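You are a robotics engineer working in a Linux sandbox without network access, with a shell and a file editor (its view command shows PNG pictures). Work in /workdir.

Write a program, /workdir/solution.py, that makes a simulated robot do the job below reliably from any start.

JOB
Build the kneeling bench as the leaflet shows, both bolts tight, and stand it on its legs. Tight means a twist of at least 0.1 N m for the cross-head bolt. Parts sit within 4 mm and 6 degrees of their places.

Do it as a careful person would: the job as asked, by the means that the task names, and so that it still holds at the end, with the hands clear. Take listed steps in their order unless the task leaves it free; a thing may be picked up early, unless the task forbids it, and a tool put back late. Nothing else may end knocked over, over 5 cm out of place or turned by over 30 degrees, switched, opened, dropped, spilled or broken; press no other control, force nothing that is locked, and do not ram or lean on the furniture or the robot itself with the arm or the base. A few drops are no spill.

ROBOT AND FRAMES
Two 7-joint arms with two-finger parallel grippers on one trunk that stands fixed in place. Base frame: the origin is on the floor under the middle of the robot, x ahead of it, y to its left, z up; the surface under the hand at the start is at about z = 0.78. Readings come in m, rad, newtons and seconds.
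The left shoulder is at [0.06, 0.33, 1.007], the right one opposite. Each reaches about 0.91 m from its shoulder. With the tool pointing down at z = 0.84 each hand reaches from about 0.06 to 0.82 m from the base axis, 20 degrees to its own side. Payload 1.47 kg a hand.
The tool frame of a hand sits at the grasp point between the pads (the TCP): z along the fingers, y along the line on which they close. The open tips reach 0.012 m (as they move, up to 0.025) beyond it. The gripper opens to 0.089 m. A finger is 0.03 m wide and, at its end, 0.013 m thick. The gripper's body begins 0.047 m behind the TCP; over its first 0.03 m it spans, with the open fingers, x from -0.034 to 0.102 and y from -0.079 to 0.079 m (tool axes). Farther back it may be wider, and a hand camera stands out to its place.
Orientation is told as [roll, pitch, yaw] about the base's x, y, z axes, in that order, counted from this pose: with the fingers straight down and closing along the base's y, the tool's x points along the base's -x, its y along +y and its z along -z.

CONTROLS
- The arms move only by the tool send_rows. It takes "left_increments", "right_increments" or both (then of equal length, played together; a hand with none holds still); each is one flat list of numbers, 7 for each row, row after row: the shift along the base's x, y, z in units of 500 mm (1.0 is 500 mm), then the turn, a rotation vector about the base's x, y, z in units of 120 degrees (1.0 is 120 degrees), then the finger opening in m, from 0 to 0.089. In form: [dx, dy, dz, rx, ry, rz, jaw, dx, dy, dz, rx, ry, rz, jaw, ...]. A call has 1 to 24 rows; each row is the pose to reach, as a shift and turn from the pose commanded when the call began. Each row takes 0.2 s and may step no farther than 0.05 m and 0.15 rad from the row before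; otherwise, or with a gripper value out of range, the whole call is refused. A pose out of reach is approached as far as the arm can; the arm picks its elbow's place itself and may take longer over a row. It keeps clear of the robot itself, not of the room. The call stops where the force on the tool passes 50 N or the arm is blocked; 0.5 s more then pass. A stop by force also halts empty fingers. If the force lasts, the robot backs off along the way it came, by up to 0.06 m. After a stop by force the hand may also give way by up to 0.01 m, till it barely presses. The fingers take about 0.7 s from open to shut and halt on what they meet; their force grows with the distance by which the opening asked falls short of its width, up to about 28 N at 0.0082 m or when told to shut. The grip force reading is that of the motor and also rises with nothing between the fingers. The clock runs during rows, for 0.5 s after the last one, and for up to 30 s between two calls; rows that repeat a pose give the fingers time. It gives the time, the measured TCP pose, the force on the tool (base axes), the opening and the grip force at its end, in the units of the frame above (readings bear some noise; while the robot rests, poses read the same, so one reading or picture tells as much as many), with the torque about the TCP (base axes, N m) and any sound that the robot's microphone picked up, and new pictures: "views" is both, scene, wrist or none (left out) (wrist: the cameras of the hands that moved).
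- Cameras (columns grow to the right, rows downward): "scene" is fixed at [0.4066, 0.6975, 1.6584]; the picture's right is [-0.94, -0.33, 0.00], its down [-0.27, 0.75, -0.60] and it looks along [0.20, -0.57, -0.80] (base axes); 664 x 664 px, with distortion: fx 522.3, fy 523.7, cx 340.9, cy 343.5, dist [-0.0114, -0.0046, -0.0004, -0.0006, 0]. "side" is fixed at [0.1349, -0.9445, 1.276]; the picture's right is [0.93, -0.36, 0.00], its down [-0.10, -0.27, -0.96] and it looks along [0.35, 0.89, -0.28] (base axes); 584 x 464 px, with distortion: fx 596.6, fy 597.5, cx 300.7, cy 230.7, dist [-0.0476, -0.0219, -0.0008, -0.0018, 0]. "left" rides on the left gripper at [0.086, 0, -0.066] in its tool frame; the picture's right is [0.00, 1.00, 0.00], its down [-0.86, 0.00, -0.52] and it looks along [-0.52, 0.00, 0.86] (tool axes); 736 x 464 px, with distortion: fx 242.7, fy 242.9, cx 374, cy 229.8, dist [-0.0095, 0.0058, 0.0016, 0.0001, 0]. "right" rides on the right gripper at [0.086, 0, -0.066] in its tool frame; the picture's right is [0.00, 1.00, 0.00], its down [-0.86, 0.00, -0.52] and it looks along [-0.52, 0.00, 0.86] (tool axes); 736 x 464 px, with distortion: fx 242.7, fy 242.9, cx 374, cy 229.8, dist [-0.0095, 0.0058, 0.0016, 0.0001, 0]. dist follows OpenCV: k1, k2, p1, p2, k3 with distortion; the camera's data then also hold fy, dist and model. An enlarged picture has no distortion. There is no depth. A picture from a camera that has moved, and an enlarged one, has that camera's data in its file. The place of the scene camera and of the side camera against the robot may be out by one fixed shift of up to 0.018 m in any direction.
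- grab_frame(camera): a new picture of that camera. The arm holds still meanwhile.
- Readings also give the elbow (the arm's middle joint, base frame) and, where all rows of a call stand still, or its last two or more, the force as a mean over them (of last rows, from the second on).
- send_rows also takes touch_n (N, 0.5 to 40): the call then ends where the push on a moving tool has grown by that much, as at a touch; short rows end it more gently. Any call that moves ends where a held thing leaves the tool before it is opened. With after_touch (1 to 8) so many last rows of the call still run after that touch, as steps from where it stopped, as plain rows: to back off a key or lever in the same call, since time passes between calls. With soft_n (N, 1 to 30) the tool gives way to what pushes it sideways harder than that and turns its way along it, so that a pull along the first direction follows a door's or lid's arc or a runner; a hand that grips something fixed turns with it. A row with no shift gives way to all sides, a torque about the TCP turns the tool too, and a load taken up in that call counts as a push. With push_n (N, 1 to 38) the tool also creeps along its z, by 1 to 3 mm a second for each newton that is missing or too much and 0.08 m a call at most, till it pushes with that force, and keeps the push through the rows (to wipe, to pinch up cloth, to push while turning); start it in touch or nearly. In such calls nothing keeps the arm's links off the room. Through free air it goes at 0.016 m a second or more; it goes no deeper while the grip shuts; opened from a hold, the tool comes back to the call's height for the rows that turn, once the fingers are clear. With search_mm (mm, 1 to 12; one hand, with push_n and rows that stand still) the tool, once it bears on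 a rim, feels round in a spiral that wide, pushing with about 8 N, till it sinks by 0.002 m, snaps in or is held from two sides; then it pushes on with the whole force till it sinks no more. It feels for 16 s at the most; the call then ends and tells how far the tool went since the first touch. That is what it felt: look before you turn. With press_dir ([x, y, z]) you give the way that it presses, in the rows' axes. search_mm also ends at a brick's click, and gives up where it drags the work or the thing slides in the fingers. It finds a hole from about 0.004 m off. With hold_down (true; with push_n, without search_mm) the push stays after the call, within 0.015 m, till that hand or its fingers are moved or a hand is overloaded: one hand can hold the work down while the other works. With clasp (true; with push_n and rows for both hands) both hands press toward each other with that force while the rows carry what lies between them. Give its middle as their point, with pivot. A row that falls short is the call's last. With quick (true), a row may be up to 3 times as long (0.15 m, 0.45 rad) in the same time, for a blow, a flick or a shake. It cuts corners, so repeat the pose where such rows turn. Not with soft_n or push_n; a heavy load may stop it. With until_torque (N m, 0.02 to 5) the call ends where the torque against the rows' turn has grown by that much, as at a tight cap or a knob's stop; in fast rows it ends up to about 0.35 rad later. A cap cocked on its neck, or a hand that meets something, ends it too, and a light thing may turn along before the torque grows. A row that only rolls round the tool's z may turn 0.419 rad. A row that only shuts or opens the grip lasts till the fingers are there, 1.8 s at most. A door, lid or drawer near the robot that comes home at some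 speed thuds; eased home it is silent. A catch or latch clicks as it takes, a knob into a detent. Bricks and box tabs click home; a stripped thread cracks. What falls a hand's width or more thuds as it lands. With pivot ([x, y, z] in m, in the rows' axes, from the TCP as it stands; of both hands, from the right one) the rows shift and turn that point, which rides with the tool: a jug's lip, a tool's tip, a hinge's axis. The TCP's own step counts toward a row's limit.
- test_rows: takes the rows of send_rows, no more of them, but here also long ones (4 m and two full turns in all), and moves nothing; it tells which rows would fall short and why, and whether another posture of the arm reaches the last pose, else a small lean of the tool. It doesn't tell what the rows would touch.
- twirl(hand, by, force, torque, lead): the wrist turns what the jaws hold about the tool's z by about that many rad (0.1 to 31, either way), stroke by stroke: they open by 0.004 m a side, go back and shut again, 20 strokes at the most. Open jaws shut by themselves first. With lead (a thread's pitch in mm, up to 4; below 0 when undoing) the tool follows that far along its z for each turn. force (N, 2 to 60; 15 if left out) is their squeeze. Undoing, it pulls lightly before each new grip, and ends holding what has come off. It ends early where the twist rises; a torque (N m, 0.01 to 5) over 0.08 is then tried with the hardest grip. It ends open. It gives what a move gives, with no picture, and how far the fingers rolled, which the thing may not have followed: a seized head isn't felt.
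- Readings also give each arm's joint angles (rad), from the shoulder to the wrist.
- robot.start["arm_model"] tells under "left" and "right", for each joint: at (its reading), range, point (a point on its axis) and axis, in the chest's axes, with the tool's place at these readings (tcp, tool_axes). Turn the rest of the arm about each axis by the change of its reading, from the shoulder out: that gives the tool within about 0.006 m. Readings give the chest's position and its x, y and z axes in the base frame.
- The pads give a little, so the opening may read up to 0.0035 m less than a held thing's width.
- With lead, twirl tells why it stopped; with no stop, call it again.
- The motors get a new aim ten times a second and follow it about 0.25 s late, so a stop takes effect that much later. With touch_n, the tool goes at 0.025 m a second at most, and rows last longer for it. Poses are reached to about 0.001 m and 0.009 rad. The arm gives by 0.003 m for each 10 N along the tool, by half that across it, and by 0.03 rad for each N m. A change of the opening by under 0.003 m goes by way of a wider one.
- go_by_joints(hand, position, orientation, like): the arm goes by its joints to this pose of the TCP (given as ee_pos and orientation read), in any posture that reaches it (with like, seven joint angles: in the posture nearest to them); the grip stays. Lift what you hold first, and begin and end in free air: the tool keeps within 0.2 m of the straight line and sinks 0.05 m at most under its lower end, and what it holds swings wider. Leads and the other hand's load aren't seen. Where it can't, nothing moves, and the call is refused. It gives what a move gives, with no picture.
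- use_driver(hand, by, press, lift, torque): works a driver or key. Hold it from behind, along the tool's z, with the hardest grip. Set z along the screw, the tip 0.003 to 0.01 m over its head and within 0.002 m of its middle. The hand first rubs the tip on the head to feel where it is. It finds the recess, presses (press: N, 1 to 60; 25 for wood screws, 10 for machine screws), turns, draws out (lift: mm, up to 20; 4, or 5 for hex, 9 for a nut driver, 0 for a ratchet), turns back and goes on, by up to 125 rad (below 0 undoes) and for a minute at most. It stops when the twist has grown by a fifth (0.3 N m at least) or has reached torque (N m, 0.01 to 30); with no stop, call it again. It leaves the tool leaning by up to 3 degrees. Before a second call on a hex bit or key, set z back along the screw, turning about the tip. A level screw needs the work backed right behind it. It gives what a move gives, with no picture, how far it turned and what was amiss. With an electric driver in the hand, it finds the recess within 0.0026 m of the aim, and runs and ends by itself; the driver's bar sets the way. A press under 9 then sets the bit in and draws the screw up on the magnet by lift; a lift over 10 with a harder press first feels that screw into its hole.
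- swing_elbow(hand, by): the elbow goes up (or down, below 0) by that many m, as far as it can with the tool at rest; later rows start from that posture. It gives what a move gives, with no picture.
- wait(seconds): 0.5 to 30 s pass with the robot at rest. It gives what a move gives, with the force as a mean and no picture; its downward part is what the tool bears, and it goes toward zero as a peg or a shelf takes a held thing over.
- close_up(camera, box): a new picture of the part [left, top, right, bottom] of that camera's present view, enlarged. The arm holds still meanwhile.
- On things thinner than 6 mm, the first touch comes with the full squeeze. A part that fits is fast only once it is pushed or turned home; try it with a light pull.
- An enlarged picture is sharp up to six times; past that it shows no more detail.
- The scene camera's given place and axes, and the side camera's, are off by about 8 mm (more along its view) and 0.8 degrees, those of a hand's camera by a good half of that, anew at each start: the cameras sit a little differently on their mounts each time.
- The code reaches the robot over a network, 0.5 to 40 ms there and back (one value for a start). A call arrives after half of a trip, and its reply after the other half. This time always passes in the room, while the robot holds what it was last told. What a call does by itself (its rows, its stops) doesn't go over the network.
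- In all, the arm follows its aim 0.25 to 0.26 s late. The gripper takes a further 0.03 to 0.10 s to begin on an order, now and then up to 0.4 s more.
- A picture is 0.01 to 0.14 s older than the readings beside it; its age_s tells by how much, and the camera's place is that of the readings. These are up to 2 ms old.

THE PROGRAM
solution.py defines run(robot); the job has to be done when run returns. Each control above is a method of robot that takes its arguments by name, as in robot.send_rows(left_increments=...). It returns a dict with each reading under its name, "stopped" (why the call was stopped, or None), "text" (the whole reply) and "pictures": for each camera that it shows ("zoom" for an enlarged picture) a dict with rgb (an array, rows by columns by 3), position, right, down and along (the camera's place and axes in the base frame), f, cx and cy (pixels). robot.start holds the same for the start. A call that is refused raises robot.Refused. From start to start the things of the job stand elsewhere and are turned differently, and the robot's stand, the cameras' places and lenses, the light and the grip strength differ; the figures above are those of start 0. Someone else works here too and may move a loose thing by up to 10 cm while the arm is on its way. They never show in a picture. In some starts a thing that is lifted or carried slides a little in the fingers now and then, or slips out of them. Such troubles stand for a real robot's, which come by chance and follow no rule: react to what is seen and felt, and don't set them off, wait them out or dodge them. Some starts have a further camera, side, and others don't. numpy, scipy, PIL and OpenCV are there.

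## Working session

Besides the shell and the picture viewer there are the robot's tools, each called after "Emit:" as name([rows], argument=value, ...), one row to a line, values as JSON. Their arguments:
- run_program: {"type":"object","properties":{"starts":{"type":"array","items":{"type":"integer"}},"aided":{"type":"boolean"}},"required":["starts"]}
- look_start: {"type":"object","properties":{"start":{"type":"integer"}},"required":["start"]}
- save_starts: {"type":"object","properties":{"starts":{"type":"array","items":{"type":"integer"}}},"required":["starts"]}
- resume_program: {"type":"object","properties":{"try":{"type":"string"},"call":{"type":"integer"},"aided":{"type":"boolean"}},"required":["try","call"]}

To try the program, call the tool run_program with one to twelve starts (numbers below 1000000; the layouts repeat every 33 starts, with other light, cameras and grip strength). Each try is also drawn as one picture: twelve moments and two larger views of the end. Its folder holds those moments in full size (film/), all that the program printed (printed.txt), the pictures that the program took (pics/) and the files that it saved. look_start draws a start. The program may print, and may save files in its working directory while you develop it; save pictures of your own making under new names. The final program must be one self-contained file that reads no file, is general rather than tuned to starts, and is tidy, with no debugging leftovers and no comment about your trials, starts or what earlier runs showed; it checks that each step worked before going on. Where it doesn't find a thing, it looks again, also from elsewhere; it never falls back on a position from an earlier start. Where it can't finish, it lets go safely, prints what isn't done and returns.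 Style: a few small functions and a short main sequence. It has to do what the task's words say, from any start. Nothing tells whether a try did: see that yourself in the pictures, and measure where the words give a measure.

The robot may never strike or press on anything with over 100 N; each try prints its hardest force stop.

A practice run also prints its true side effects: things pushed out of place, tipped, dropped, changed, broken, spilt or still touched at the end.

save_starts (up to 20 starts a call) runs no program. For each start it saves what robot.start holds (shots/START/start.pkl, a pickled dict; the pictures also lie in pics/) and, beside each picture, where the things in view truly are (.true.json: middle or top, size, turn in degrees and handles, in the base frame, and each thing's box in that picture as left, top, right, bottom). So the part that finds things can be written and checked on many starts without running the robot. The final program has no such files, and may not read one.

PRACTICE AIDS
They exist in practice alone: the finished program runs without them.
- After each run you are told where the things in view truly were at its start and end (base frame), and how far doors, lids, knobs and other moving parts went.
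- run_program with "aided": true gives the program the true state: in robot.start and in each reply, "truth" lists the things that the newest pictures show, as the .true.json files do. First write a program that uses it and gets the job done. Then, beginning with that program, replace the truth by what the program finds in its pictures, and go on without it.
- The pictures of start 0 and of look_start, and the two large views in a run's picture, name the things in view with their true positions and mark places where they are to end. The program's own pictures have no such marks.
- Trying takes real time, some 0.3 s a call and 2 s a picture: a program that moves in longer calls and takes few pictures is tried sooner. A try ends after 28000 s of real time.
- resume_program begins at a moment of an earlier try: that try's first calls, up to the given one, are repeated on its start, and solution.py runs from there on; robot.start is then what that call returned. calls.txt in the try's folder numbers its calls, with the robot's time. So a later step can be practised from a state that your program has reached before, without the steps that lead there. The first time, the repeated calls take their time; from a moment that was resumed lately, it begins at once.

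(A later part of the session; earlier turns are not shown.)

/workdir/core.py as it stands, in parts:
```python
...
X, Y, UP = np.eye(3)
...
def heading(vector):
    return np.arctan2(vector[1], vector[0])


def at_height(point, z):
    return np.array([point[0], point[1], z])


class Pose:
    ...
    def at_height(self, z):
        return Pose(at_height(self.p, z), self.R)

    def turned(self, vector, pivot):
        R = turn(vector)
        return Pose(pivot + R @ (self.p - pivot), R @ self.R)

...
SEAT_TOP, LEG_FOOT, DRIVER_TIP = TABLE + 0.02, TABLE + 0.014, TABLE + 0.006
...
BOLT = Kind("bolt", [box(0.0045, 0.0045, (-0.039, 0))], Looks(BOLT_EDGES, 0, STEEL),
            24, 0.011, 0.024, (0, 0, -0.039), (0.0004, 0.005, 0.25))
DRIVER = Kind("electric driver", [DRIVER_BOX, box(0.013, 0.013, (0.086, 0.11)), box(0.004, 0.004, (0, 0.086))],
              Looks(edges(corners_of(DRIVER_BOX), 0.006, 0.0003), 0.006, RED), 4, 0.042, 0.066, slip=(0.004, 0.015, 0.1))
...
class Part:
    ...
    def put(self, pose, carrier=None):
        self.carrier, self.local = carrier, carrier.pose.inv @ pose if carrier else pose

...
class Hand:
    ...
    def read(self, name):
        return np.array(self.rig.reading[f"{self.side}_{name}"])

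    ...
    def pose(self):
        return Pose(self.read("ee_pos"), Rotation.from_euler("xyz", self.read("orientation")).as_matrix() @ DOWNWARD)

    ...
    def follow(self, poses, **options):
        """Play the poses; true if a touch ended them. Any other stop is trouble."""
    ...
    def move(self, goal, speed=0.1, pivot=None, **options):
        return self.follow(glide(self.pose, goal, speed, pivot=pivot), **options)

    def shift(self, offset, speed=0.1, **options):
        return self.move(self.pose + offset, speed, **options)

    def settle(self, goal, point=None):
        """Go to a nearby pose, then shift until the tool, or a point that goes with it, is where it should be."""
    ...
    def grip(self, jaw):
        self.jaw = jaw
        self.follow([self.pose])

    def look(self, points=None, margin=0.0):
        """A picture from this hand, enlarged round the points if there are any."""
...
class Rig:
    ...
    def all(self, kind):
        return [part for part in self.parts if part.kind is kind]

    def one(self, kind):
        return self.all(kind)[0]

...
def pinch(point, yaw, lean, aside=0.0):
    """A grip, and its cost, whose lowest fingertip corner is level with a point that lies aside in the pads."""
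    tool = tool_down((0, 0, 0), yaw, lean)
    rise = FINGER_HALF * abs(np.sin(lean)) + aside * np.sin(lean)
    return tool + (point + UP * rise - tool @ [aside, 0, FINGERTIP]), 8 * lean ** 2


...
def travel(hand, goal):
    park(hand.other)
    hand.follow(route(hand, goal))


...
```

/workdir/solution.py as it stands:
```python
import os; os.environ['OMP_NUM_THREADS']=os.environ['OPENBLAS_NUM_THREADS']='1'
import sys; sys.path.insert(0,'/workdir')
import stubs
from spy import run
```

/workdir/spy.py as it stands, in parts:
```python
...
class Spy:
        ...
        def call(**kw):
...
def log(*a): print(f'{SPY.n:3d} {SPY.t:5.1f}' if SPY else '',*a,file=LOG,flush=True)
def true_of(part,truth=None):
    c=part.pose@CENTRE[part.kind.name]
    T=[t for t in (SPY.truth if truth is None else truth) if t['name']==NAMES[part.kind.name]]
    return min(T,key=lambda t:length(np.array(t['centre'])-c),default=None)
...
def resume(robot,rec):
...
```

```bash
cd /workdir && for s in 14 16 17; do echo == $s; grep -A60 'close_on.*driver' runs/032_start$s/log.txt | grep -E 'push_n|touch_n|tight|held' | cut -c1-190 | head -32; done
```

```text
== 14
262 444.1 held electric driver err [-0.1  0.1  0.5] yaw -26.3/-26.0 tilt 0.2/1 jaw 0.042
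266 456.2 held electric driver err [-0.5 -0.4  0.1] yaw -89.9/-90.0 tilt 0.3/1 jaw 0.042
270 459.9      l {'touch_n': 3} [0.3677, -0.1418, 1.0249] F [-0.3, -1.1, -1.7] M [-0.03, 0.0, -0.02] jaw 0.042 stopped in row 4 (left hand): touch; the commanded pose now 
271 462.1      l {'push_n': 11} [0.3671, -0.1439, 1.0245] F [-0.83, -1.12, 6.2] M [-0.28, 0.1, 0.01] jaw 0.042
272 464.2      l {'push_n': 11} [0.367, -0.1439, 1.0245] F [-0.66, -1.71, 7.53] M [-0.31, 0.1, -0.03] jaw 0.042
275 465.9 held electric driver err [ 0.4 -0.2 -0.1] yaw -90.0/-90.0 tilt 0.2/1 jaw 0.042
276 465.9 tight? [0.366, -0.142, 0.818] [0.799, 0.837] 154.0
278 468.2      l {'touch_n': 3} [0.3673, -0.1414, 1.0245] F [0.1, -0.2, -2.8] M [-0.02, -0.04, 0.01] jaw 0.042 stopped in row 4 (left hand): touch; the commanded pose now 
279 470.4      l {'push_n': 11} [0.3667, -0.1426, 1.0209] F [-0.9, -0.51, 5.09] M [0.05, 0.22, 0.0] jaw 0.042
280 472.5      l {'push_n': 11} [0.3671, -0.1424, 1.0188] F [-0.89, 0.23, 6.86] M [0.07, 0.24, 0.05] jaw 0.042
281 474.6      l {'push_n': 11} [0.3672, -0.1425, 1.0169] F [-0.86, 0.16, 6.72] M [0.16, 0.39, 0.01] jaw 0.042
282 476.7      l {'push_n': 11} [0.3673, -0.1421, 1.016] F [-0.38, -0.3, 7.91] M [-0.03, 0.0, 0.01] jaw 0.042
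283 478.8      l {'push_n': 11} [0.3672, -0.1424, 1.0145] F [0.05, -0.87, 7.84] M [-0.21, 0.03, 0.05] jaw 0.042
284 480.9      l {'push_n': 11} [0.3668, -0.1427, 1.0138] F [-0.07, -1.02, 7.48] M [-0.21, -0.12, 0.07] jaw 0.042
285 483.1      l {'push_n': 11} [0.3673, -0.1423, 1.0139] F [0.08, -0.73, 7.37] M [-0.27, 0.25, -0.03] jaw 0.042
288 484.8 held electric driver err [ 0.6 -0.5 -2.6] yaw -90.0/-90.0 tilt 0.0/1 jaw 0.042
289 484.8 tight? [0.366, -0.142, 0.813] [0.793, 0.832] -34.0
292 488.0 held electric driver err [-1.   0.2 -0.3] yaw -90.0/-90.0 tilt 0.0/1 jaw 0.042
296 491.6      l {'touch_n': 3} [0.3671, 0.0268, 1.0221] F [0.0, -0.2, -2.9] M [0.03, 0.01, -0.02] jaw 0.042 stopped in row 4 (left hand): touch; the commanded pose now 
297 493.8      l {'push_n': 11} [0.3683, 0.0263, 1.0183] F [0.1, 0.34, 5.72] M [0.1, 0.0, -0.02] jaw 0.042
298 495.9      l {'push_n': 11} [0.3681, 0.0261, 1.0163] F [-0.08, 0.64, 6.81] M [0.12, 0.03, 0.02] jaw 0.042
299 498.0      l {'push_n': 11} [0.3682, 0.026, 1.0143] F [-0.4, 0.75, 6.64] M [0.13, 0.03, 0.0] jaw 0.042
300 500.1      l {'push_n': 11} [0.3685, 0.0265, 1.0134] F [-0.3, -0.04, 7.46] M [0.15, 0.03, 0.05] jaw 0.042
301 502.2      l {'push_n': 11} [0.3683, 0.0255, 1.0125] F [0.24, -0.58, 7.26] M [-0.2, 0.07, 0.0] jaw 0.042
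302 504.4      l {'push_n': 11} [0.3682, 0.0259, 1.0115] F [0.24, -1.51, 7.76] M [-0.76, -0.2, 0.01] jaw 0.042
303 506.5      l {'push_n': 11} [0.3684, 0.0254, 1.0109] F [-0.06, -1.34, 7.57] M [0.01, 0.22, 0.05] jaw 0.042
304 508.6      l {'push_n': 11} [0.3677, 0.0257, 1.0103] F [0.04, -1.5, 7.38] M [-0.05, 0.06, 0.05] jaw 0.042
305 510.7      l {'push_n': 11} [0.3679, 0.0254, 1.0098] F [-0.07, -1.81, 7.61] M [-0.13, 0.11, 0.0] jaw 0.042
306 512.8      l {'push_n': 11} [0.3679, 0.0253, 1.0092] F [-0.05, -1.49, 7.59] M [-0.19, 0.05, 0.05] jaw 0.042
309 514.5 held electric driver err [-0.5 -0.1 -4.7] yaw -90.0/-90.0 tilt 0.0/1 jaw 0.042
310 514.5 tight? [0.367, 0.029, 0.812] [0.793, 0.832] 3.0
314 525.4 held electric driver err [-0.1 -0.3  0.4] yaw -26.4/-26.0 tilt 0.3/1 jaw 0.042
== 16
253 421.1 held electric driver err [ 0.2 -0.5 -0.3] yaw -10.1/-10.0 tilt 0.4/0 jaw 0.0421
257 431.5 held electric driver err [ 0.4 -0.3  0.5] yaw -33.0/-33.0 tilt 0.2/1 jaw 0.0421
261 435.4      l {'touch_n': 3} [0.4695, 0.0319, 1.0228] F [0.6, 0.8, -3.2] M [0.08, -0.04, 0.0] jaw 0.0421 stopped in row 5 (left hand): touch; the commanded pose now 
262 437.5      l {'push_n': 11} [0.4691, 0.0314, 1.0208] F [-0.32, 1.35, 6.51] M [0.27, 0.06, 0.03] jaw 0.0421
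263 439.6      l {'push_n': 11} [0.4685, 0.0312, 1.0185] F [-0.13, 1.58, 6.87] M [0.22, -0.02, 0.04] jaw 0.0421
264 441.7      l {'push_n': 11} [0.4686, 0.0311, 1.0173] F [-0.37, 1.61, 7.24] M [0.51, 0.27, 0.04] jaw 0.0421
265 443.9      l {'push_n': 11} [0.469, 0.0308, 1.0162] F [0.18, 0.75, 7.99] M [0.16, -0.1, 0.08] jaw 0.0421
266 446.0      l {'push_n': 11} [0.4694, 0.0308, 1.0165] F [0.6, 0.31, 7.92] M [0.06, -0.19, 0.02] jaw 0.0421
269 447.7 held electric driver err [-0.1  0.2 -1.1] yaw -33.0/-33.0 tilt 0.1/1 jaw 0.0421
270 447.7 tight? [0.47, 0.033, 0.813] [0.793, 0.832] 19.0
273 450.8 held electric driver err [ 0.5  0.  -1. ] yaw -18.3/-18.0 tilt 0.2/1 jaw 0.0421
277 454.9      l {'touch_n': 3} [0.4805, 0.2014, 1.0222] F [-0.7, 0.0, -2.2] M [-0.04, 0.06, -0.05] jaw 0.0421 stopped in row 6 (left hand): touch; the commanded pose now 
278 457.0      l {'push_n': 11} [0.4809, 0.2013, 1.0206] F [-1.5, -0.49, 6.18] M [-0.06, 0.27, 0.01] jaw 0.0421
279 459.1      l {'push_n': 11} [0.481, 0.2013, 1.0186] F [-1.59, -0.5, 7.02] M [-0.05, 0.27, 0.04] jaw 0.0421
280 461.2      l {'push_n': 11} [0.4814, 0.2013, 1.0164] F [-1.55, -0.5, 6.63] M [-0.08, 0.25, 0.01] jaw 0.0421
281 463.4      l {'push_n': 11} [0.4821, 0.2012, 1.0158] F [-1.29, -0.36, 7.26] M [0.04, -0.02, 0.04] jaw 0.0421
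282 465.5      l {'push_n': 11} [0.482, 0.201, 1.0153] F [0.46, -0.36, 7.75] M [-0.04, -0.27, 0.03] jaw 0.0421
283 467.6      l {'push_n': 11} [0.482, 0.2015, 1.0143] F [0.75, -0.66, 7.9] M [-0.14, -0.15, 0.09] jaw 0.0421
284 469.7      l {'push_n': 11} [0.4821, 0.2016, 1.0147] F [0.95, -0.94, 7.61] M [-0.27, -0.18, 0.04] jaw 0.0421
287 471.4 held electric driver err [ 0.6 -0.  -2.3] yaw -17.8/-18.0 tilt 0.2/2 jaw 0.0421
288 471.4 tight? [0.479, 0.203, 0.812] [0.793, 0.832] -141.0
292 481.4 held electric driver err [ 0.1  0.3 -0.8] yaw -10.2/-10.0 tilt 0.1/2 jaw 0.0421
295 484.9      l {'touch_n': 3.5} [0.443, 0.5186, 1.0293] F [0.7, 0.3, -2.6] M [-0.05, -0.13, -0.01] jaw 0.0421
296 488.6      l {'touch_n': 5.25} [0.443, 0.5191, 0.9712] F [1.5, -1.1, -2.7] M [-0.17, -0.27, 0.01] jaw 0.0421 stopped in row 14 (left hand): touch; the commanded pose now
306 508.3      r {'touch_n': 6} [0.4745, 0.119, 0.831] F [-0.7, -0.7, -0.8] M [0.02, -0.02, 0.01] jaw 0.0582
313 519.7      r {'touch_n': 6} [0.5175, 0.117, 0.859] F [0.4, 0.6, -8.8] M [0.03, -0.04, -0.01] jaw 0.036 stopped in row 5 (right hand): touch; the commanded pose now
324 546.8      r {'touch_n': 6} [0.5448, 0.11, 0.9187] F [-0.6, -0.2, -0.2] M [-0.01, -0.01, -0.01] jaw 0.0419
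331 558.6      r {'touch_n': 6} [0.4184, 0.1166, 0.952] F [-0.3, 0.7, -7.3] M [0.17, 0.35, 0.01] jaw 0.0201 stopped in row 5 (right hand): touch; the commanded pose now
== 17
266 454.2 held electric driver err [ 0.9 -0.1  0.4] yaw 10.3/10.0 tilt 0.5/1 jaw 0.042
270 464.9 held electric driver err [-0.5  0.  -0. ] yaw 17.7/18.0 tilt 0.2/0 jaw 0.042
274 468.8      r {'touch_n': 3} [0.3249, -0.2676, 1.0248] F [0.5, 0.2, -2.8] M [-0.02, 0.03, -0.02] jaw 0.042 stopped in row 4 (right hand): touch; the commanded pose now
275 470.9      r {'push_n': 11} [0.3251, -0.2672, 1.0214] F [-2.14, -1.18, 6.38] M [-0.21, 0.44, 0.0] jaw 0.042
276 473.1      r {'push_n': 11} [0.325, -0.2667, 1.019] F [-2.28, -1.16, 6.67] M [-0.24, 0.36, 0.02] jaw 0.042
277 475.2      r {'push_n': 11} [0.3253, -0.2672, 1.0171] F [-2.16, -1.29, 6.95] M [-0.07, 0.45, 0.06] jaw 0.042
278 477.3      r {'push_n': 11} [0.3256, -0.2671, 1.0165] F [-1.15, -0.43, 7.65] M [0.18, 0.18, 0.01] jaw 0.042
279 479.5      r {'push_n': 11} [0.3259, -0.2665, 1.015] F [0.72, 0.18, 7.73] M [0.16, -0.15, 0.14] jaw 0.042
280 481.6      r {'push_n': 11} [0.3259, -0.2666, 1.0151] F [1.26, 0.96, 7.4] M [0.8, -0.28, 0.04] jaw 0.042
283 483.4 held electric driver err [-0.3  0.2 -1.1] yaw 17.9/18.0 tilt 0.3/2 jaw 0.042
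284 483.4 tight? [0.323, -0.268, 0.813] [0.793, 0.832] -164.0
287 486.6 held electric driver err [ 0.2  0.4 -1.3] yaw 48.0/48.0 tilt 0.3/3 jaw 0.042
291 491.4      r {'touch_n': 3} [0.3154, -0.1003, 1.0145] F [-0.5, -0.5, -1.2] M [-0.1, 0.09, 0.03] jaw 0.042 stopped in row 7 (right hand): touch; the commanded pose now
292 493.5      r {'push_n': 11} [0.3164, -0.0994, 1.0135] F [-0.81, -1.58, 7.14] M [-0.29, 0.15, 0.05] jaw 0.042
293 495.6      r {'push_n': 11} [0.3157, -0.0996, 1.0138] F [-0.68, -1.34, 7.95] M [-0.4, 0.31, 0.05] jaw 0.042
296 497.4 held electric driver err [-0.1  0.4 -1.5] yaw 47.9/48.0 tilt 0.5/2 jaw 0.042
297 497.4 tight? [0.315, -0.097, 0.818] [0.799, 0.838] -120.0
300 501.1      r {'touch_n': 3} [0.3169, -0.0972, 1.0176] F [0.0, -0.4, -2.1] M [0.0, -0.03, 0.03] jaw 0.042 stopped in row 6 (right hand): touch; the commanded pose now
301 503.2      r {'push_n': 11} [0.3181, -0.0964, 1.0133] F [-0.32, -1.65, 5.76] M [-0.54, 0.11, 0.11] jaw 0.042
302 505.4      r {'push_n': 11} [0.3174, -0.0962, 1.0134] F [-0.45, -1.8, 8.18] M [-0.26, 0.12, 0.06] jaw 0.042
305 507.1 held electric driver err [-0.2  0.3 -1.5] yaw 47.9/48.0 tilt 0.3/3 jaw 0.042
306 507.1 tight? [0.315, -0.097, 0.818] [0.799, 0.838] 177.0
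309 511.1      r {'touch_n': 3} [0.3159, -0.0982, 1.0134] F [-0.9, -0.4, -2.8] M [-0.09, 0.01, 0.02] jaw 0.042 stopped in row 7 (right hand): touch; the commanded pose now
310 513.2      r {'push_n': 11} [0.3166, -0.0973, 1.0135] F [-1.1, -1.63, 7.55] M [-0.21, 0.17, 0.02] jaw 0.042
311 515.3      r {'push_n': 11} [0.317, -0.0976, 1.0134] F [-1.07, -1.1, 7.72] M [-0.26, 0.24, 0.03] jaw 0.042
314 517.1 held electric driver err [-1.  -0.6 -1.8] yaw 47.9/48.0 tilt 0.2/3 jaw 0.042
315 517.1 tight? [0.315, -0.097, 0.818] [0.799, 0.838] 170.0
317 520.4      r {'touch_n': 3} [0.3168, -0.097, 1.0132] F [0.1, -0.1, -2.1] M [-0.03, 0.01, 0.02] jaw 0.042 stopped in row 7 (right hand): touch; the commanded pose now
318 522.5      r {'push_n': 11} [0.3175, -0.0968, 1.0135] F [-0.92, -0.82, 7.09] M [-0.14, 0.07, 0.04] jaw 0.042
319 524.7      r {'push_n': 11} [0.3178, -0.0963, 1.0132] F [-0.57, -1.06, 7.94] M [-0.31, 0.21, 0.05] jaw 0.042
322 526.4 held electric driver err [1.3 0.9 0. ] yaw 47.9/48.0 tilt 0.2/3 jaw 0.042
323 526.4 tight? [0.315, -0.097, 0.818] [0.799, 0.838] 134.0
```

```bash
cd /workdir && grep -l use_driver runs/*/calls.txt runs/*/solution.py old/* *.py 2>/dev/null; for f in $(grep -l use_driver runs/*/calls.txt); do d=$(dirname $f); echo == $d; grep use_driver $f | cut -c1-200; grep -i -E 'turned|clutch|driver|amiss|sound' $d/printed.txt | cut -c1-300 | head -12; done
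```

```text
runs/015_start6/calls.txt
runs/016_start6/calls.txt
runs/017_start6/calls.txt
runs/019_start6/calls.txt
runs/021_start6/calls.txt
runs/015_start6/solution.py
runs/016_start6/solution.py
runs/017_start6/solution.py
== runs/015_start6
295 456.1 s use_driver
300 522.9 s use_driver
305 555.5 s use_driver
309 578.1 s use_driver
313 601.5 s use_driver
== runs/016_start6
206 314.6 s use_driver
211 375.4 s use_driver
== runs/017_start6
198 297.2 s use_driver
203 352.6 s use_driver
208 377.4 s use_driver
== runs/019_start6
198 285.1 s use_driver
203 336.6 s use_driver
208 363.3 s use_driver
== runs/021_start6
198 297.2 s use_driver
203 352.6 s use_driver
208 377.4 s use_driver
```

```bash
cd /workdir && for d in 015 016 017; do echo == $d; cat runs/${d}_start6/printed.txt | cut -c1-420 | tail -14; done; cat runs/017_start6/solution.py | tail -30
```

```text
== 015
== 016
== 017
import sys; sys.path.insert(0,'/workdir')
from dev import *
def run(robot):
    rig,L,R,seat=resume6(robot)
    ax=seat.x
    tp=lambda:[(t['centre'],t.get('yaw',t.get('now')),t.get('tilt')) for t in rig.robot.grab_frame(camera='scene')['truth'] if ('bolt' in t['name'] and t['centre'][2]>.8) or 'electric cross screwdriver' in t['name']]
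    H=seat@[-.085,0,.028]; R.jaw=.022
    R.shift(UP*.2); park(R)
    D=np.array([.36,.415,1.006])
    d=tool_down(D-UP*.044,np.radians(1)); L.jaw=.06; 
    go(L,d,1.1); L.look(); L.grip(0); show(L,'driver'); d=L.pose; L.shift(UP*.2,.1); log(tp())
    a=tool_down(H+UP*(.010+.176+.006),np.radians(1)); L.move(a.at_height(1.17),spin=L.spin_to(a)); L.move(a,.1); L.settle(a); L.look(H,.03); log(tp()); zoom(rig,'scene',H+UP*.03,50)
    for tq,pr in ((.2,10.),(.25,12.),(.3,20.)):
        rig.call('use_driver',hand='left',by=60.,press=pr,lift=4.,torque=tq); show(L,f'drv'); log(tp()); L.aim=L.pose
        L.shift(UP*.008,.03); L.look(H,.03); L.move(a+UP*-.006,.05,spin=L.spin_to(a))
    L.move(a.at_height(1.17)); L.move(d.at_height(1.17),spin=L.spin_to(d)); L.move(d+UP*.075,.1); L.settle(d+UP*.075); L.look(D-UP*.156,.03); L.move(d+-UP*.01,.03,touch_n=6); show(L,'back'); L.grip(.06); L.shift(UP*.08); log(tp())
```

```bash
cd /workdir && ls runs/017_start6 runs/016_start6; for d in 015 016 017 021; do echo == $d; for f in runs/${d}_start6/*.txt; do case $f in *calls.txt) ;; *) grep -i -E 'drv|drive|push' $f | cut -c1-480 | tail -6;; esac; done; done
```

```text
runs/016_start6:
calls.txt
film
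film.png
log.txt
pics
printed.txt
solution.py

runs/017_start6:
calls.txt
film
film.png
log.txt
pics
printed.txt
solution.py
== 015
driver l 381.1 [0.4432, 0.4169, 0.9458] [-0.002, -0.002, 3.14] F [0.11, 0.05, 0.07] M [-0.01, -0.02, 0.01] jaw 0.0271 27.9 q [ 0.6 -0.3 -0.7  2.3 -0.2  1.1 -0. ]
drv 0.1 l 456.1 [0.3668, -0.0091, 0.9914] [-0.009, 0.028, -0.045] F [0.4, 0.2, -0.4] M [-0.01, 0.01, -0.02] jaw 0.0268 27.7 q [ 0.8 -0.   0.1  2.   0.   1.2 -2.4] turned: 1.937
drv 0.15 l 522.9 [0.3709, -0.0184, 0.9921] [-0.002, 0.026, -0.051] F [0.0, 0.3, -0.3] M [-0.01, 0.0, 0.01] jaw 0.0268 28.2 q [ 0.6 -0.   0.2  2.   0.   1.2 -2.4] turned: 1.937
drv 0.2 l 555.5 [0.3601, -0.0193, 0.988] [0.002, 0.024, 1.648] F [-0.6, -0.4, 0.0] M [-0.01, 0.09, -0.01] jaw 0.0268 28.3 q [ 0.6 -0.1  0.3  2.   0.   1.1 -0.7] turned: 0.332 stopped: the twist has grown
drv 0.3 l 578.1 [0.3596, -0.0192, 0.9882] [-0.007, 0.026, 1.389] F [0.5, 0.0, -0.6] M [0.02, -0.02, 0.01] jaw 0.0268 27.6 q [ 0.6 -0.1  0.3  2.1  0.   1.1 -0.9] turned: 0.908 stopped: the twist has grown
drv 0.5 l 601.5 [0.3607, -0.0194, 0.9879] [-0.011, 0.028, 0.988] F [-0.6, 0.4, 0.0] M [-0.01, 0.01, 0.04] jaw 0.0268 28.0 q [ 0.5 -0.1  0.3  2.   0.   1.1 -1.3] turned: 0.908 stopped: the twist has grown
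== 016
driver l 249.4 [0.3599, 0.4154, 0.976] [0.001, 0.002, 1.584] F [0.09, 0.15, -0.03] M [-0.01, 0.0, 0.01] jaw 0.0418 27.9 q [ 0.9 -1.  -0.9  2.5 -0.7  1.5 -1.1]
drv l 314.6 [0.3602, -0.0238, 1.011] [-0.008, 0.009, 1.59] F [0.5, -1.0, -4.9] M [-0.07, -0.05, 0.01] jaw 0.0418 27.6 q [ 1.2 -0.1 -0.3  2.  -0.   1.2 -0.7] turned: 0.0 stopped: it turns freely and follows no thread
drv l 375.4 [0.3582, -0.0227, 1.0038] [-0.011, 0.014, 1.586] F [-1.2, 0.5, -2.9] M [-0.03, 0.01, -0.04] jaw 0.0418 28.5 q [ 1.1 -0.1 -0.3  2.  -0.   1.2 -0.7] turned: 0.0 stopped: it turns freely and follows no thread
== 017
driver l 246.6 [0.3594, 0.4154, 0.9622] [-0.003, 0.003, -3.121] F [-0.02, -0.08, 0.16] M [0.0, 0.02, 0.0] jaw 0.042 27.8 q [ 0.5 -0.7 -0.6  2.5 -0.4  1.2  0.1]
drv l 297.2 [0.3596, -0.0226, 1.0043] [0.0, 0.011, -3.122] F [0.4, -0.3, -3.1] M [-0.01, -0.01, 0.01] jaw 0.042 27.5 q [ 0.7 -0.1  0.1  2.  -0.   1.2  0.9] turned: 0.0 stopped: it turns freely and follows no thread
drv l 352.6 [0.3619, -0.0214, 1.0041] [0.005, 0.0, -3.117] F [0.5, 0.0, -3.0] M [-0.02, 0.01, -0.03] jaw 0.042 28.1 q [ 0.7 -0.   0.2  2.   0.   1.2  0.9] stops so far: 1, the hardest at 50 N stopped: the force on the tool passed its limit at 50 N (the readings are from after the stop); the commanded pose is now the measured one turned: 0.0 stopped: it turns freely and follows no thread
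drv l 377.4 [0.3601, -0.0224, 1.0035] [-0.005, 0.003, -3.124] F [0.5, 0.4, -3.4] M [-0.01, 0.0, -0.02] jaw 0.042 28.6 q [ 0.7 -0.   0.2  2.   0.   1.2  0.9] stops so far: 2, the hardest at 50 N stopped: the force on the tool passed its limit at 50 N (the readings are from after the stop); the commanded pose is now the measured one turned: 0.0
== 021
```

```bash
cd /workdir && grep -l -E 'until_torque|twirl' runs/*/solution.py; for d in 018 019 020 021; do echo == $d; tail -12 runs/${d}_start6/solution.py | cut -c1-260; tail -14 runs/${d}_start6/log.txt | cut -c1-260; done
```

```text
runs/012_start6/solution.py
runs/013_start6/solution.py
runs/015_start6/solution.py
runs/018_start6/solution.py
== 018
import sys; sys.path.insert(0,'/workdir')
from dev import *
def run(robot):
    rig,L,R,seat=resume6(robot)
    tp=lambda:[(t['centre'][2],t.get('yaw',t.get('now'))) for t in rig.robot.grab_frame(camera='scene')['truth'] if ('bolt' in t['name'] and t['centre'][2]>.8) or 'electric cross screwdriver' in t['name']]
    L.jaw=0
    L.shift(-UP*.012,.02,touch_n=2); show(L,'touch'); log(tp())
    for p in (3,5,7,9,10,12):
        L.follow([L.aim]*6,push_n=p); show(L,f'push {p}'); log(tp())
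    for k in range(8):
        s=L.follow([L.aim@Pose(R=turn(UP*.004*(j+1))) for j in range(15)],push_n=14,until_torque=.15); show(L,'run'); log(tp())
        if s and k>4: break
push 12 l 268.2 [0.3609, -0.0233, 1.0063] [0.0, 0.004, -3.121] F [-0.86, 0.33, 7.61] M [0.09, 0.13, -0.01] jaw 0.0422 27.8 q [ 0.7 -0.   0.1  2.   0.   1.2  0.9]
[(0.814, -55.0), (0.983, 1.0), (0.879, -1673.3)]
run l 272.6 [0.362, -0.023, 1.0044] [0.005, 0.007, 3.103] F [0.1, 1.8, 13.1] M [0.41, 0.38, 0.05] jaw 0.0422 27.9 q [ 0.7 -0.   0.1  2.   0.   1.2  0.8]
[(0.812, 179.0), (0.982, -2.0), (0.879, -3013.0)]
run l 277.0 [0.3608, -0.0235, 1.0032] [0.0, 0.007, 3.04] F [-0.6, 2.0, 15.2] M [0.6, 0.06, 0.04] jaw 0.0422 28.1 q [ 0.7 -0.   0.1  2.   0.   1.2  0.8]
[(0.812, 179.0), (0.982, -6.0), (0.878, -4081.5)]
run l 278.1 [0.3608, -0.0235, 1.0032] [-0.002, 0.007, 3.035] F [0.8, -0.1, 3.8] M [-0.04, -0.08, 0.01] jaw 0.0422 27.7 q [ 0.7 -0.   0.1  2.   0.   1.2  0.8] stops so far: 1, the hardest at 50 N stopped in row 3 (left hand): the force on the tool passed its li
[(0.812, 179.0), (0.982, -6.0), (0.879, -4296.7)]
run l 282.9 [0.3612, -0.0237, 1.0029] [-0.005, 0.009, 2.977] F [-1.1, 1.1, 12.7] M [0.24, 0.13, 0.03] jaw 0.0422 27.8 q [ 0.7 -0.   0.1  2.  -0.   1.2  0.7] stops so far: 1, the hardest at 50 N
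[(0.812, 179.0), (0.982, -9.0), (0.879, -5358.8)]
run l 283.9 [0.3611, -0.0234, 1.0029] [-0.004, 0.009, 2.977] F [0.1, 0.0, 2.2] M [-0.03, -0.09, 0.02] jaw 0.0422 28.2 q [ 0.7 -0.   0.1  2.  -0.   1.2  0.7] stops so far: 2, the hardest at 50 N stopped in row 2 (left hand): the force on the tool passed its lim
[(0.812, 179.0), (0.982, -9.0), (0.879, -5546.7)]
run l 288.2 [0.3613, -0.0238, 1.0029] [-0.005, 0.009, 2.925] F [-0.1, 0.1, 3.2] M [-0.04, -0.07, 0.03] jaw 0.0422 28.2 q [ 0.7 -0.   0.1  2.  -0.   1.2  0.7] stops so far: 3, the hardest at 50 N stopped in row 15 (left hand): the force on the tool passed its l
[(0.812, 179.0), (0.982, -12.0), (0.879, -6446.9)]
== 019
    swing(h,seat,grip,0,np.radians(92)); zoom(rig,'side',seat.p,200)
    h.shift(-UP*.03,.02,touch_n=6); show(h,'down'); h.grip(.06); show(h,'open'); truth(rig,'seat','leg')
    h.shift(-h.aim.z*.04,.05); zoom(rig,'side',seat.p,200)
    h.shift(UP*.2); show(h,'up')
    b=bench(seat,np.radians(95.3),0)
    t=[t for t in truth(rig,'seat')][0]; b=b+(np.array(t['centre'])-b@[0,0,-.01])
    grip=Pose([0,-.08+.032,-.01],np.array([[-1,0,0],[0,0,1],[0,1,0]]).T); g=b@grip; log(g.R)
    h.jaw=.045; h.move(g+(-g.z*.12)); show(h,'over'); h.look(); h.move(g,.08); h.grip(0); show(h,'edge')
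    swing(h,seat,grip,np.radians(95.3),np.radians(190)); zoom(rig,'side',seat.p,200)
    h.shift(-UP*.03,.02,touch_n=6); show(h,'down'); h.grip(.05); show(h,'open'); truth(rig,'seat','leg')
    h.shift(-h.aim.z*.07,.05); show(h,'back'); zoom(rig,'side',seat.p,200)
    h.shift(UP*.15)
bar r 396.0 [0.3645, 0.0633, 0.8287] [0.0, -0.003, 1.503] F [1.57, -0.09, 0.22] M [0.1, -0.05, 0.0] jaw 0.036 27.4 q [ 0.3  0.4  0.7  2.1 -0.3  0.8  2.8] stops so far: 1, the hardest at 50 N
[  0.05   0.12 -10.69]
swing r 401.3 [0.3746, 0.0634, 0.8696] [-0.417, -0.003, 1.504] F [0.8, 0.3, -11.4] M [0.02, 0.03, 0.04] jaw 0.036 27.9 q [ 2.3  0.6 -1.4  2.3  0.4  0.6  2.4] stops so far: 1, the hardest at 50 N
   TRUTH [('seat', [0.39, 0.062, 0.834], -94.0, 24)]
swing r 403.6 [0.3908, 0.0607, 0.8839] [-0.836, 0.003, 1.503] F [-0.2, -1.1, -11.5] M [0.06, 0.07, -0.08] jaw 0.036 28.0 q [ 2.5  0.9 -1.4  2.4  0.2  0.3  2.7] stops so far: 1, the hardest at 50 N
   TRUTH [('seat', [0.419, 0.058, 0.857], -94.0, 48)]
swing r 404.4 [0.3908, 0.061, 0.8843] [-0.836, 0.002, 1.505] F [-0.5, -0.9, -10.5] M [0.01, 0.05, 0.01] jaw 0.036 28.1 q [ 2.5  0.9 -1.4  2.4  0.2  0.3  2.7] right hand out of reach, approached as far as the arm can: row 1 (row 1: the arm would meet the robot'
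   TRUTH [('seat', [0.419, 0.058, 0.858], -94.0, 48)]
== 020
    park(L); park(R)
    for h in (L,R):
        g=tool_down([.4,h.sign*.1,1.1],0); h.move(g,spin=h.spin_to(g)); show(h)
        for x,y in ((.31,-.18),(.33,-.06),(.366,.06),(.35,.15),(.42,0),(.5,.12)):
            seat=flat([x,y,.8],np.pi/2)
            for s in (1,-1):
                g=tool_down(seat@[0,0,.0285],s*np.pi/2); grip=seat.inv@g
                A=[g.at_height(1.1),g]+[bench(seat,t,.012)@grip for t in np.radians([0,15,30,45,60,75,92])]
                grip=Pose([0,-.08+.032,-.01],np.array([[s,0,0],[0,0,-s],[0,1,0]]).T)
                B=[bench(seat,t,.012)@grip for t in np.radians([95,110,125,140,155,170,180])]; B=[B[0].at_height(1.1)]+B
                log(h.side,x,y,s,'A',test(h,A)); log('             B',test(h,B))
        park(h)
right 0.366 0.06 -1 A row 8, 9 (row 8: the arm would meet the robot's body; short by 0.009 m and 0.314 rad; another posture of the arm reaches the last pose)
             B ok
right 0.35 0.15 1 A ok
             B row 7, 8 (row 7: the arm would meet the other arm; short by 0.021 m and 0.209 rad; no clear posture reaches the last pose from here; it does with the tool turned by [0.0, 0.192, 0.192] rad about the base axes)
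right 0.35 0.15 -1 A row 7, 8, 9 (row 7: the arm would meet the robot's body; short by 0.004 m and 0.122 rad; another posture of the arm reaches the last pose)
             B row 6, 7, 8 (row 6: the arm would meet the robot's body; short by 0.012 m and 0.14 rad; no clear posture reaches the last pose from here; it does with the tool turned by [0.0, -0.262, 0.0] rad about the base axes)
right 0.42 0 1 A ok
             B ok
right 0.42 0 -1 A row 8, 9 (row 8: the arm would meet the robot's body; short by 0.002 m and 0.07 rad; another posture of the arm reaches the last pose)
             B ok
right 0.5 0.12 1 A ok
             B row 1, 2 (row 1: the arm is stretched; short by 0.041 m and 0.209 rad; another posture of the arm reaches the last pose)
right 0.5 0.12 -1 A ok
             B row 1, 2, 7, 8 (row 1: the arm is stretched; short by 0.036 m and 0.192 rad; another posture of the arm reaches the last pose)
== 021
    swing(h,seat,grip,0,np.radians(92)); zoom(rig,'side',seat.p,200)
    h.shift(-UP*.03,.02,touch_n=6); show(h,'down'); h.grip(.06); show(h,'open'); truth(rig,'seat','leg')
    h.shift(-h.aim.z*.04,.05); zoom(rig,'side',seat.p,200)
    h.shift(UP*.2); show(h,'up')
    b=bench(seat,np.radians(96),0)
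    t=[t for t in truth(rig,'seat')][0]; b=b+(np.array(t['centre'])-b@[0,0,-.01])
    grip=Pose([0,-.08+.032,-.01],np.array([[-1,0,0],[0,0,1],[0,1,0]]).T); g=b@grip
    h.jaw=.045; h.move(g+(-g.z*.12)); show(h,'over'); h.look(); h.move(g,.08); h.grip(0); show(h,'edge')
    swing(h,seat,grip,np.radians(96),np.radians(171)); zoom(rig,'side',seat.p,200)
    h.shift(-UP*.03,.02,touch_n=6); show(h,'down'); h.grip(.05); show(h,'open'); truth(rig,'seat','leg')
    h.shift(-h.aim.z*.07,.05); show(h,'back'); zoom(rig,'side',seat.p,200)
    h.shift(UP*.15); h.look()
[ -0.15  -0.44 -11.1 ]
swing l 420.6 [0.395, 0.0611, 0.9721] [-0.64, 0.005, 1.505] F [0.0, -0.6, -12.4] M [0.03, 0.03, 0.0] jaw 0.0203 28.5 q [ 1.2 -0.4 -0.3  2.6 -1.   0.7 -0.1] stops so far: 1, the hardest at 50 N
   TRUTH [('seat', [0.424, 0.058, 0.933], -94.0, 127)]
[0.0437 0.4071 1.2977]
swing l 422.7 [0.3413, 0.0647, 0.9712] [-1.192, 0.0, 1.499] F [-0.1, -0.2, -10.7] M [0.01, 0.4, -0.01] jaw 0.0203 28.2 q [ 1.1 -0.5  0.1  2.8 -1.6  1.   0.7] stops so far: 1, the hardest at 50 N
   TRUTH [('seat', [0.386, 0.061, 0.953], -94.0, 158)]
[0.0141 0.4148 1.2899]
swing l 424.0 [0.3223, 0.0663, 0.9586] [-1.405, 0.004, 1.496] F [-0.4, 0.2, -10.7] M [0.02, 0.45, -0.02] jaw 0.0203 28.2 q [ 1.1 -0.4  0.3  2.9 -1.6  1.2  1. ] stops so far: 1, the hardest at 50 N
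   TRUTH [('seat', [0.37, 0.062, 0.95], -94.0, 170)]
[0.0235 0.3784 1.2998]
down l 425.7 [0.3217, 0.0653, 0.9507] [-1.409, 0.0, 1.494] F [-0.9, -0.1, -9.0] M [0.07, 0.34, -0.06] jaw 0.0203 27.6 q [ 1.1 -0.3  0.3  2.9 -1.7  1.2  1. ] stops so far: 1, the hardest at 50 N stopped in row 5 (left hand): touch
open l 426.8 [0.3219, 0.0663, 0.9511] [-1.41, 0.005, 1.501] F [-0.08, -0.07, -2.22] M [0.0, -0.02, 0.02] jaw 0.0494 0.1 q [ 1.1 -0.3  0.3  2.9 -1.6  1.2  1. ] stops so far: 1, the hardest at 50 N
   TRUTH [('seat', [0.364, 0.061, 0.941], -94.0, 172), (' leg', [0.364, 0.222, 0.857], -94.0, 172), (' leg', [0.34, -0.097, 0.857], -94.0, 172), ('lder', [0.581, 0.137, 0.795], -85.0, 0)]
back l 429.2 [0.2531, 0.0724, 0.9613] [-1.41, 0.003, 1.499] F [1.0, -0.6, -0.4] M [-0.01, 0.01, -0.04] jaw 0.0494 0.1 q [ 1.3 -0.4  0.4  2.9 -1.3  1.3  0.9] stops so far: 1, the hardest at 50 N
```

```bash
cd /workdir && ls runs/032_start16/rec | tail -6; sed -n '/^29[2-9] /p;/^30[0-3] /p' runs/032_start16/log.txt | cut -c1-150; sed -n '292,304p' runs/032_start16/calls.txt
cat > exp_tight.py <<'E'
import spy,core
from spy import *
def run(robot):
    rig=spy.resume(robot,'032_start16/rec/047'); R=rig.robot
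    d=rig.one(DRIVER); d.put(d.pose.at_height(DRIVER_TIP))
    tp=lambda b:(R.grab_frame(camera='scene'),true_of(b) and (true_of(b)['centre'][2],true_of(b)['yaw']))[1]
    for b in rig.all(BOLT):
        h=rig.hands[0]; h.jaw=.024
        R.grab_frame(camera='scene'); t=true_of(b); c=at_height(t['centre'],.8288) if t else b.pose.p
        g=pinch(c,heading(-rig.front.y)+.9,0)[0]
        travel(h,g+UP*.05); h.look(); t=true_of(b); g=pinch(at_height(t['centre'],.8288),heading(-rig.front.y)+.9,0)[0]
        h.settle(g+UP*.01); h.move(g,.02,touch_n=4); h.grip(0); r=rig.call('wait',seconds=1.); log('grip',h.opening,r['left_moment'],t['yaw'])
        for k in range(12):
            h.follow([h.pose.turned(-UP*.02*(j+1),h.pose.p) for j in range(4)]); r=rig.call('wait',seconds=.5); h.look(); log(k,h.read('orientation'),r['left_moment'],true_of(b)['yaw'])
        h.grip(.024); h.shift(UP*.06)
E
printf "import sys; sys.path.insert(0,'/workdir')\nfrom exp_tight import run\n" > solution.py
```

```text
044_seat_seat.pkl
045_held_driver.pkl
046_tight_bolt.pkl
047_held_driver.pkl
048_bench_seat.pkl
049_bench_seat.pkl
292 481.4 held electric driver err [ 0.1  0.3 -0.8] yaw -10.2/-10.0 tilt 0.1/2 jaw 0.0421
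295 484.9      l {'touch_n': 3.5} [0.443, 0.5186, 1.0293] F [0.7, 0.3, -2.6] M [-0.05, -0.13, -0.01] jaw 0.0421
296 488.6      l {'touch_n': 5.25} [0.443, 0.5191, 0.9712] F [1.5, -1.1, -2.7] M [-0.17, -0.27, 0.01] jaw 0.0421 stopped in row 14 (left hand): touch;
296 488.6 insert left [0.443  0.5191 0.9712] lean 0.01 roll -0.6 q7 0.1 jaw 0.0421
298 491.2 let_go left [0.4442 0.5187 1.0485] lean 0.00 roll -0.6 q7 0.1 jaw 0.0657
303 502.7 bench err [0. 0. 0.] yaw 87.0/-93.0 tilt 0.0/0
292 481.5 s close_up
293 482.5 s send_rows
294 483.2 s send_rows
295 484.9 s send_rows
296 488.6 s send_rows
297 489.5 s send_rows
298 491.2 s send_rows
299 494.8 s send_rows
300 495.6 s test_rows
301 500.9 s send_rows
302 502.7 s send_rows
303 502.7 s grab_frame
304 503.5 s send_rows
```

Emit:
resume_program(try="032_start16", call=298, aided=true)

```text
start 16: the program crashed; ended at 498 s after 8 calls; force stops 1, the hardest at 62 N; side effects: kb leg0 is still touched; picture: runs/033_start16/film.png
truly, at the start (base frame, m): bench seat middle [0.477, 0.118, 0.79], turned -93.0 degrees; bench leg middle [0.693, 0.259, 0.881], turned -64.0 degrees; bench leg middle [0.724, 0.196, 0.881], turned 116.0 degrees; locking bar middle [0.74, 0.376, 0.789], turned -2.0 degrees; cross-head bolt middle [0.661, 0.052, 0.799], turned -77.0 degrees; cross-head bolt middle [0.751, 0.04, 0.799], turned -54.0 degrees; electric cross screwdriver middle [0.441, 0.519, 0.939], turned -10.0 degrees; way bar (green end pushed in: it drives in; red: o middle [0.44, 0.514, 0.888], slid to 0.005 (shut -0.005, open 0.005); cross screwdriver middle [0.523, 0.505, 0.881], turned -10.0 degrees; electric cross screwdriver shaft middle [0.441, 0.519, 0.835], turned to 0.0 degrees (shut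 0.0, open 360.0)
truly, at the end (base frame, m): bench seat middle [0.474, 0.12, 0.79], turned -93.0 degrees; bench leg middle [0.482, 0.282, 0.875], turned -93.0 degrees; bench leg middle [0.466, -0.04, 0.875], turned -93.0 degrees; locking bar middle [0.466, -0.032, 0.819], turned 87.0 degrees; cross-head bolt middle [0.478, 0.205, 0.813], turned -55.0 degrees; cross-head bolt middle [0.447, 0.069, 0.818], turned -164.0 degrees; leg holder middle [0.719, 0.205, 0.795], turned -64.0 degrees; cross screwdriver middle [0.522, 0.505, 0.881], turned -11.0 degrees; way bar (green end pushed in: it drives in; red: o middle [0.44, 0.514, 0.888], slid to 0.005 (shut -0.005, open 0.005); tool block middle [0.482, 0.512, 0.815], turned -11.0 degrees; electric cross screwdriver shaft middle [0.44, 0.52, 0.835], turned to -7557.9 degrees (shut 0.0, open 360.0); electric cross screwdriver middle [0.442, 0.518, 0.939], turned -10.0 degrees; left prop table drawer middle [0.722, 0.338, 0.663], slid to 0.0 (shut 0.0, open 0.705)
truly, parts that move: way bar (green end pushed in: it drives in; red: o slides from -5 (shut) to 5 (open) mm: 5 at the start, 5 to 5 on the way, 5 at the end; electric cross screwdriver shaft turns from 0 (shut) to 360 (open) degrees: 0 at the start, -7558 to 0 on the way, -7557.9 at the end; left prop table drawer slides from 0 (shut) to 705 (open) mm: 0 at the start, 0 to 0 on the way, 0 at the end
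Traceback (most recent call last):
  File "/workdir/exp_tight.py", line 12, in run
    h.settle(g+UP*.01); h.move(g,.02,touch_n=4); h.grip(0); r=rig.call('wait',seconds=1.); log('grip',h.opening,r['left_moment'],t['yaw'])
    ~~~~~~~~^^^^^^^^^^
  File "/workdir/core.py", line 407, in settle
    self.shift(0.9 * error)
    ~~~~~~~~~~^^^^^^^^^^^^^
  File "/workdir/core.py", line 398, in shift
    return self.move(self.pose + offset, speed, **options)
           ~~~~~~~~~^^^^^^^^^^^^^^^^^^^^^^^^^^^^^^^^^^^^^^
  File "/workdir/core.py", line 395, in move
    return self.follow(glide(self.pose, goal, speed, pivot=pivot), **options)
           ~~~~~~~~~~~^^^^^^^^^^^^^^^^^^^^^^^^^^^^^^^^^^^^^^^^^^^^^^^^^^^^^^^
  File "/workdir/core.py", line 388, in follow
    raise Trouble(f"the {self.side} arm stopped: {stopped or 'out of reach'}")
core.Trouble: the left arm stopped: stopped in row 2 (left hand): the force on the tool passed its limit at 62 N (the readings are from after the stop); the commanded pose is now the measured one
```

View /workdir/runs/033_start16/film.png

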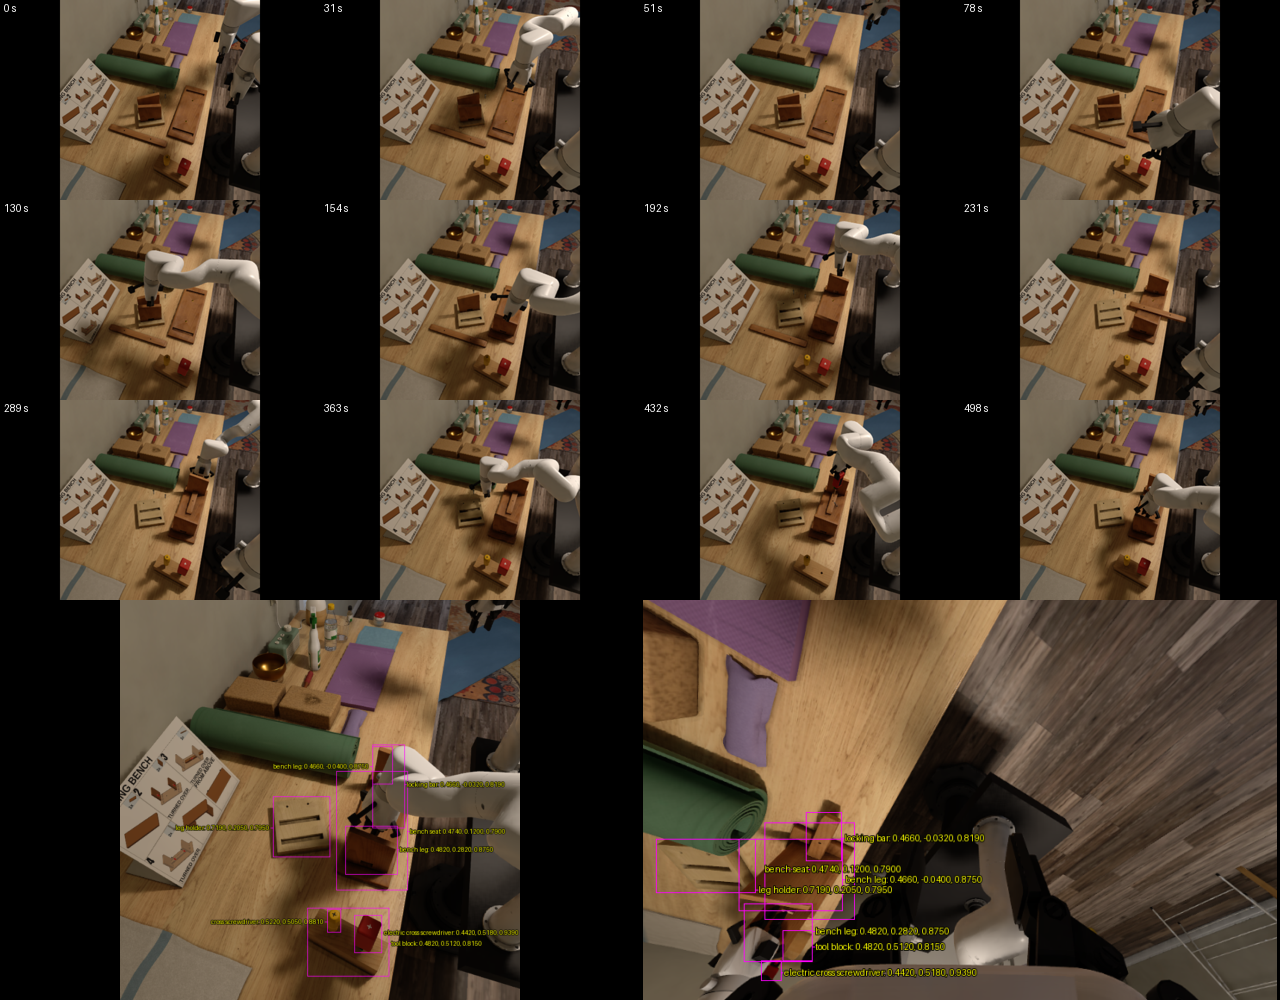

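```bash
cd /workdir && cat runs/033_start16/log.txt | cut -c1-200; grep -E 'bar' runs/032_start16/log.txt | cut -c1-160 | tail -22
```

```text
  6 497.8      l {} [0.4908, 0.2043, 0.8814] F [-0.2, 2.5, -0.4] M [-0.16, 0.02, 0.0] jaw 0.024 stopped in row 2 (left hand): the force on the tool passed its limit at 62 N (the readings are from afte
 59  92.9 survey locking bar err [-0.8  0.5  0. ] yaw 178.4/-2.0 tilt 0.0/0
116 199.0 sight locking bar err [-0.8  0.5  0. ] yaw -1.6/-2.0 tilt 0.0/0
122 206.0 close_on left locking bar [0.6587 0.3785 0.8074] lean 0.01 roll -0.1 q7 -0.4 jaw 0.036
124 207.7 held locking bar err [-0.9  0.  -1.4] yaw -1.7/-2.0 tilt 0.6/0 jaw 0.036
127 220.5 held locking bar err [ 0.8 -0.3 -0.8] yaw -2.8/-3.0 tilt 0.2/0 jaw 0.036
135 240.1 sight locking bar err [-0.9 -0.6  0. ] yaw -3.0/-3.0 tilt 0.0/0
138 245.3 close_on right locking bar [0.3267 0.1258 0.8306] lean 0.18 roll 2.0 q7 -1.5 jaw 0.036
140 246.8 held locking bar err [-0.8  0.3  0.1] yaw -3.0/-3.0 tilt 0.3/0 jaw 0.036
145 273.3 held locking bar err [-0.1  0.2 -0.4] yaw 86.9/87.0 tilt 0.0/0 jaw 0.036
157 299.8 sight locking bar err [ 1.  -0.4  0.2] yaw 87.0/87.0 tilt 2.9/3
162 306.3 close_on right locking bar [0.4705 0.0337 0.835 ] lean 0.05 roll 0.8 q7 -0.6 jaw 0.036
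163 306.3 held locking bar err [-0.3 -0.4  0.2] yaw 86.6/86.0 tilt 3.0/3 jaw 0.036
177 324.9 bar err [0.1 0.5 0. ] yaw 87.0/87.0 tilt 0.0/0
179 328.9 sight locking bar err [0.1 0.5 0. ] yaw 87.0/87.0 tilt 0.0/0
184 336.0 close_on right locking bar [0.4733 0.0839 0.8379] lean 0.01 roll 0.7 q7 -0.6 jaw 0.0358
185 336.0 held locking bar err [ 0.1  0.4 -0.1] yaw 87.2/87.0 tilt 0.3/0 jaw 0.0358
193 345.1 bar err [1. 1. 0.] yaw 87.0/87.0 tilt 0.0/0
```

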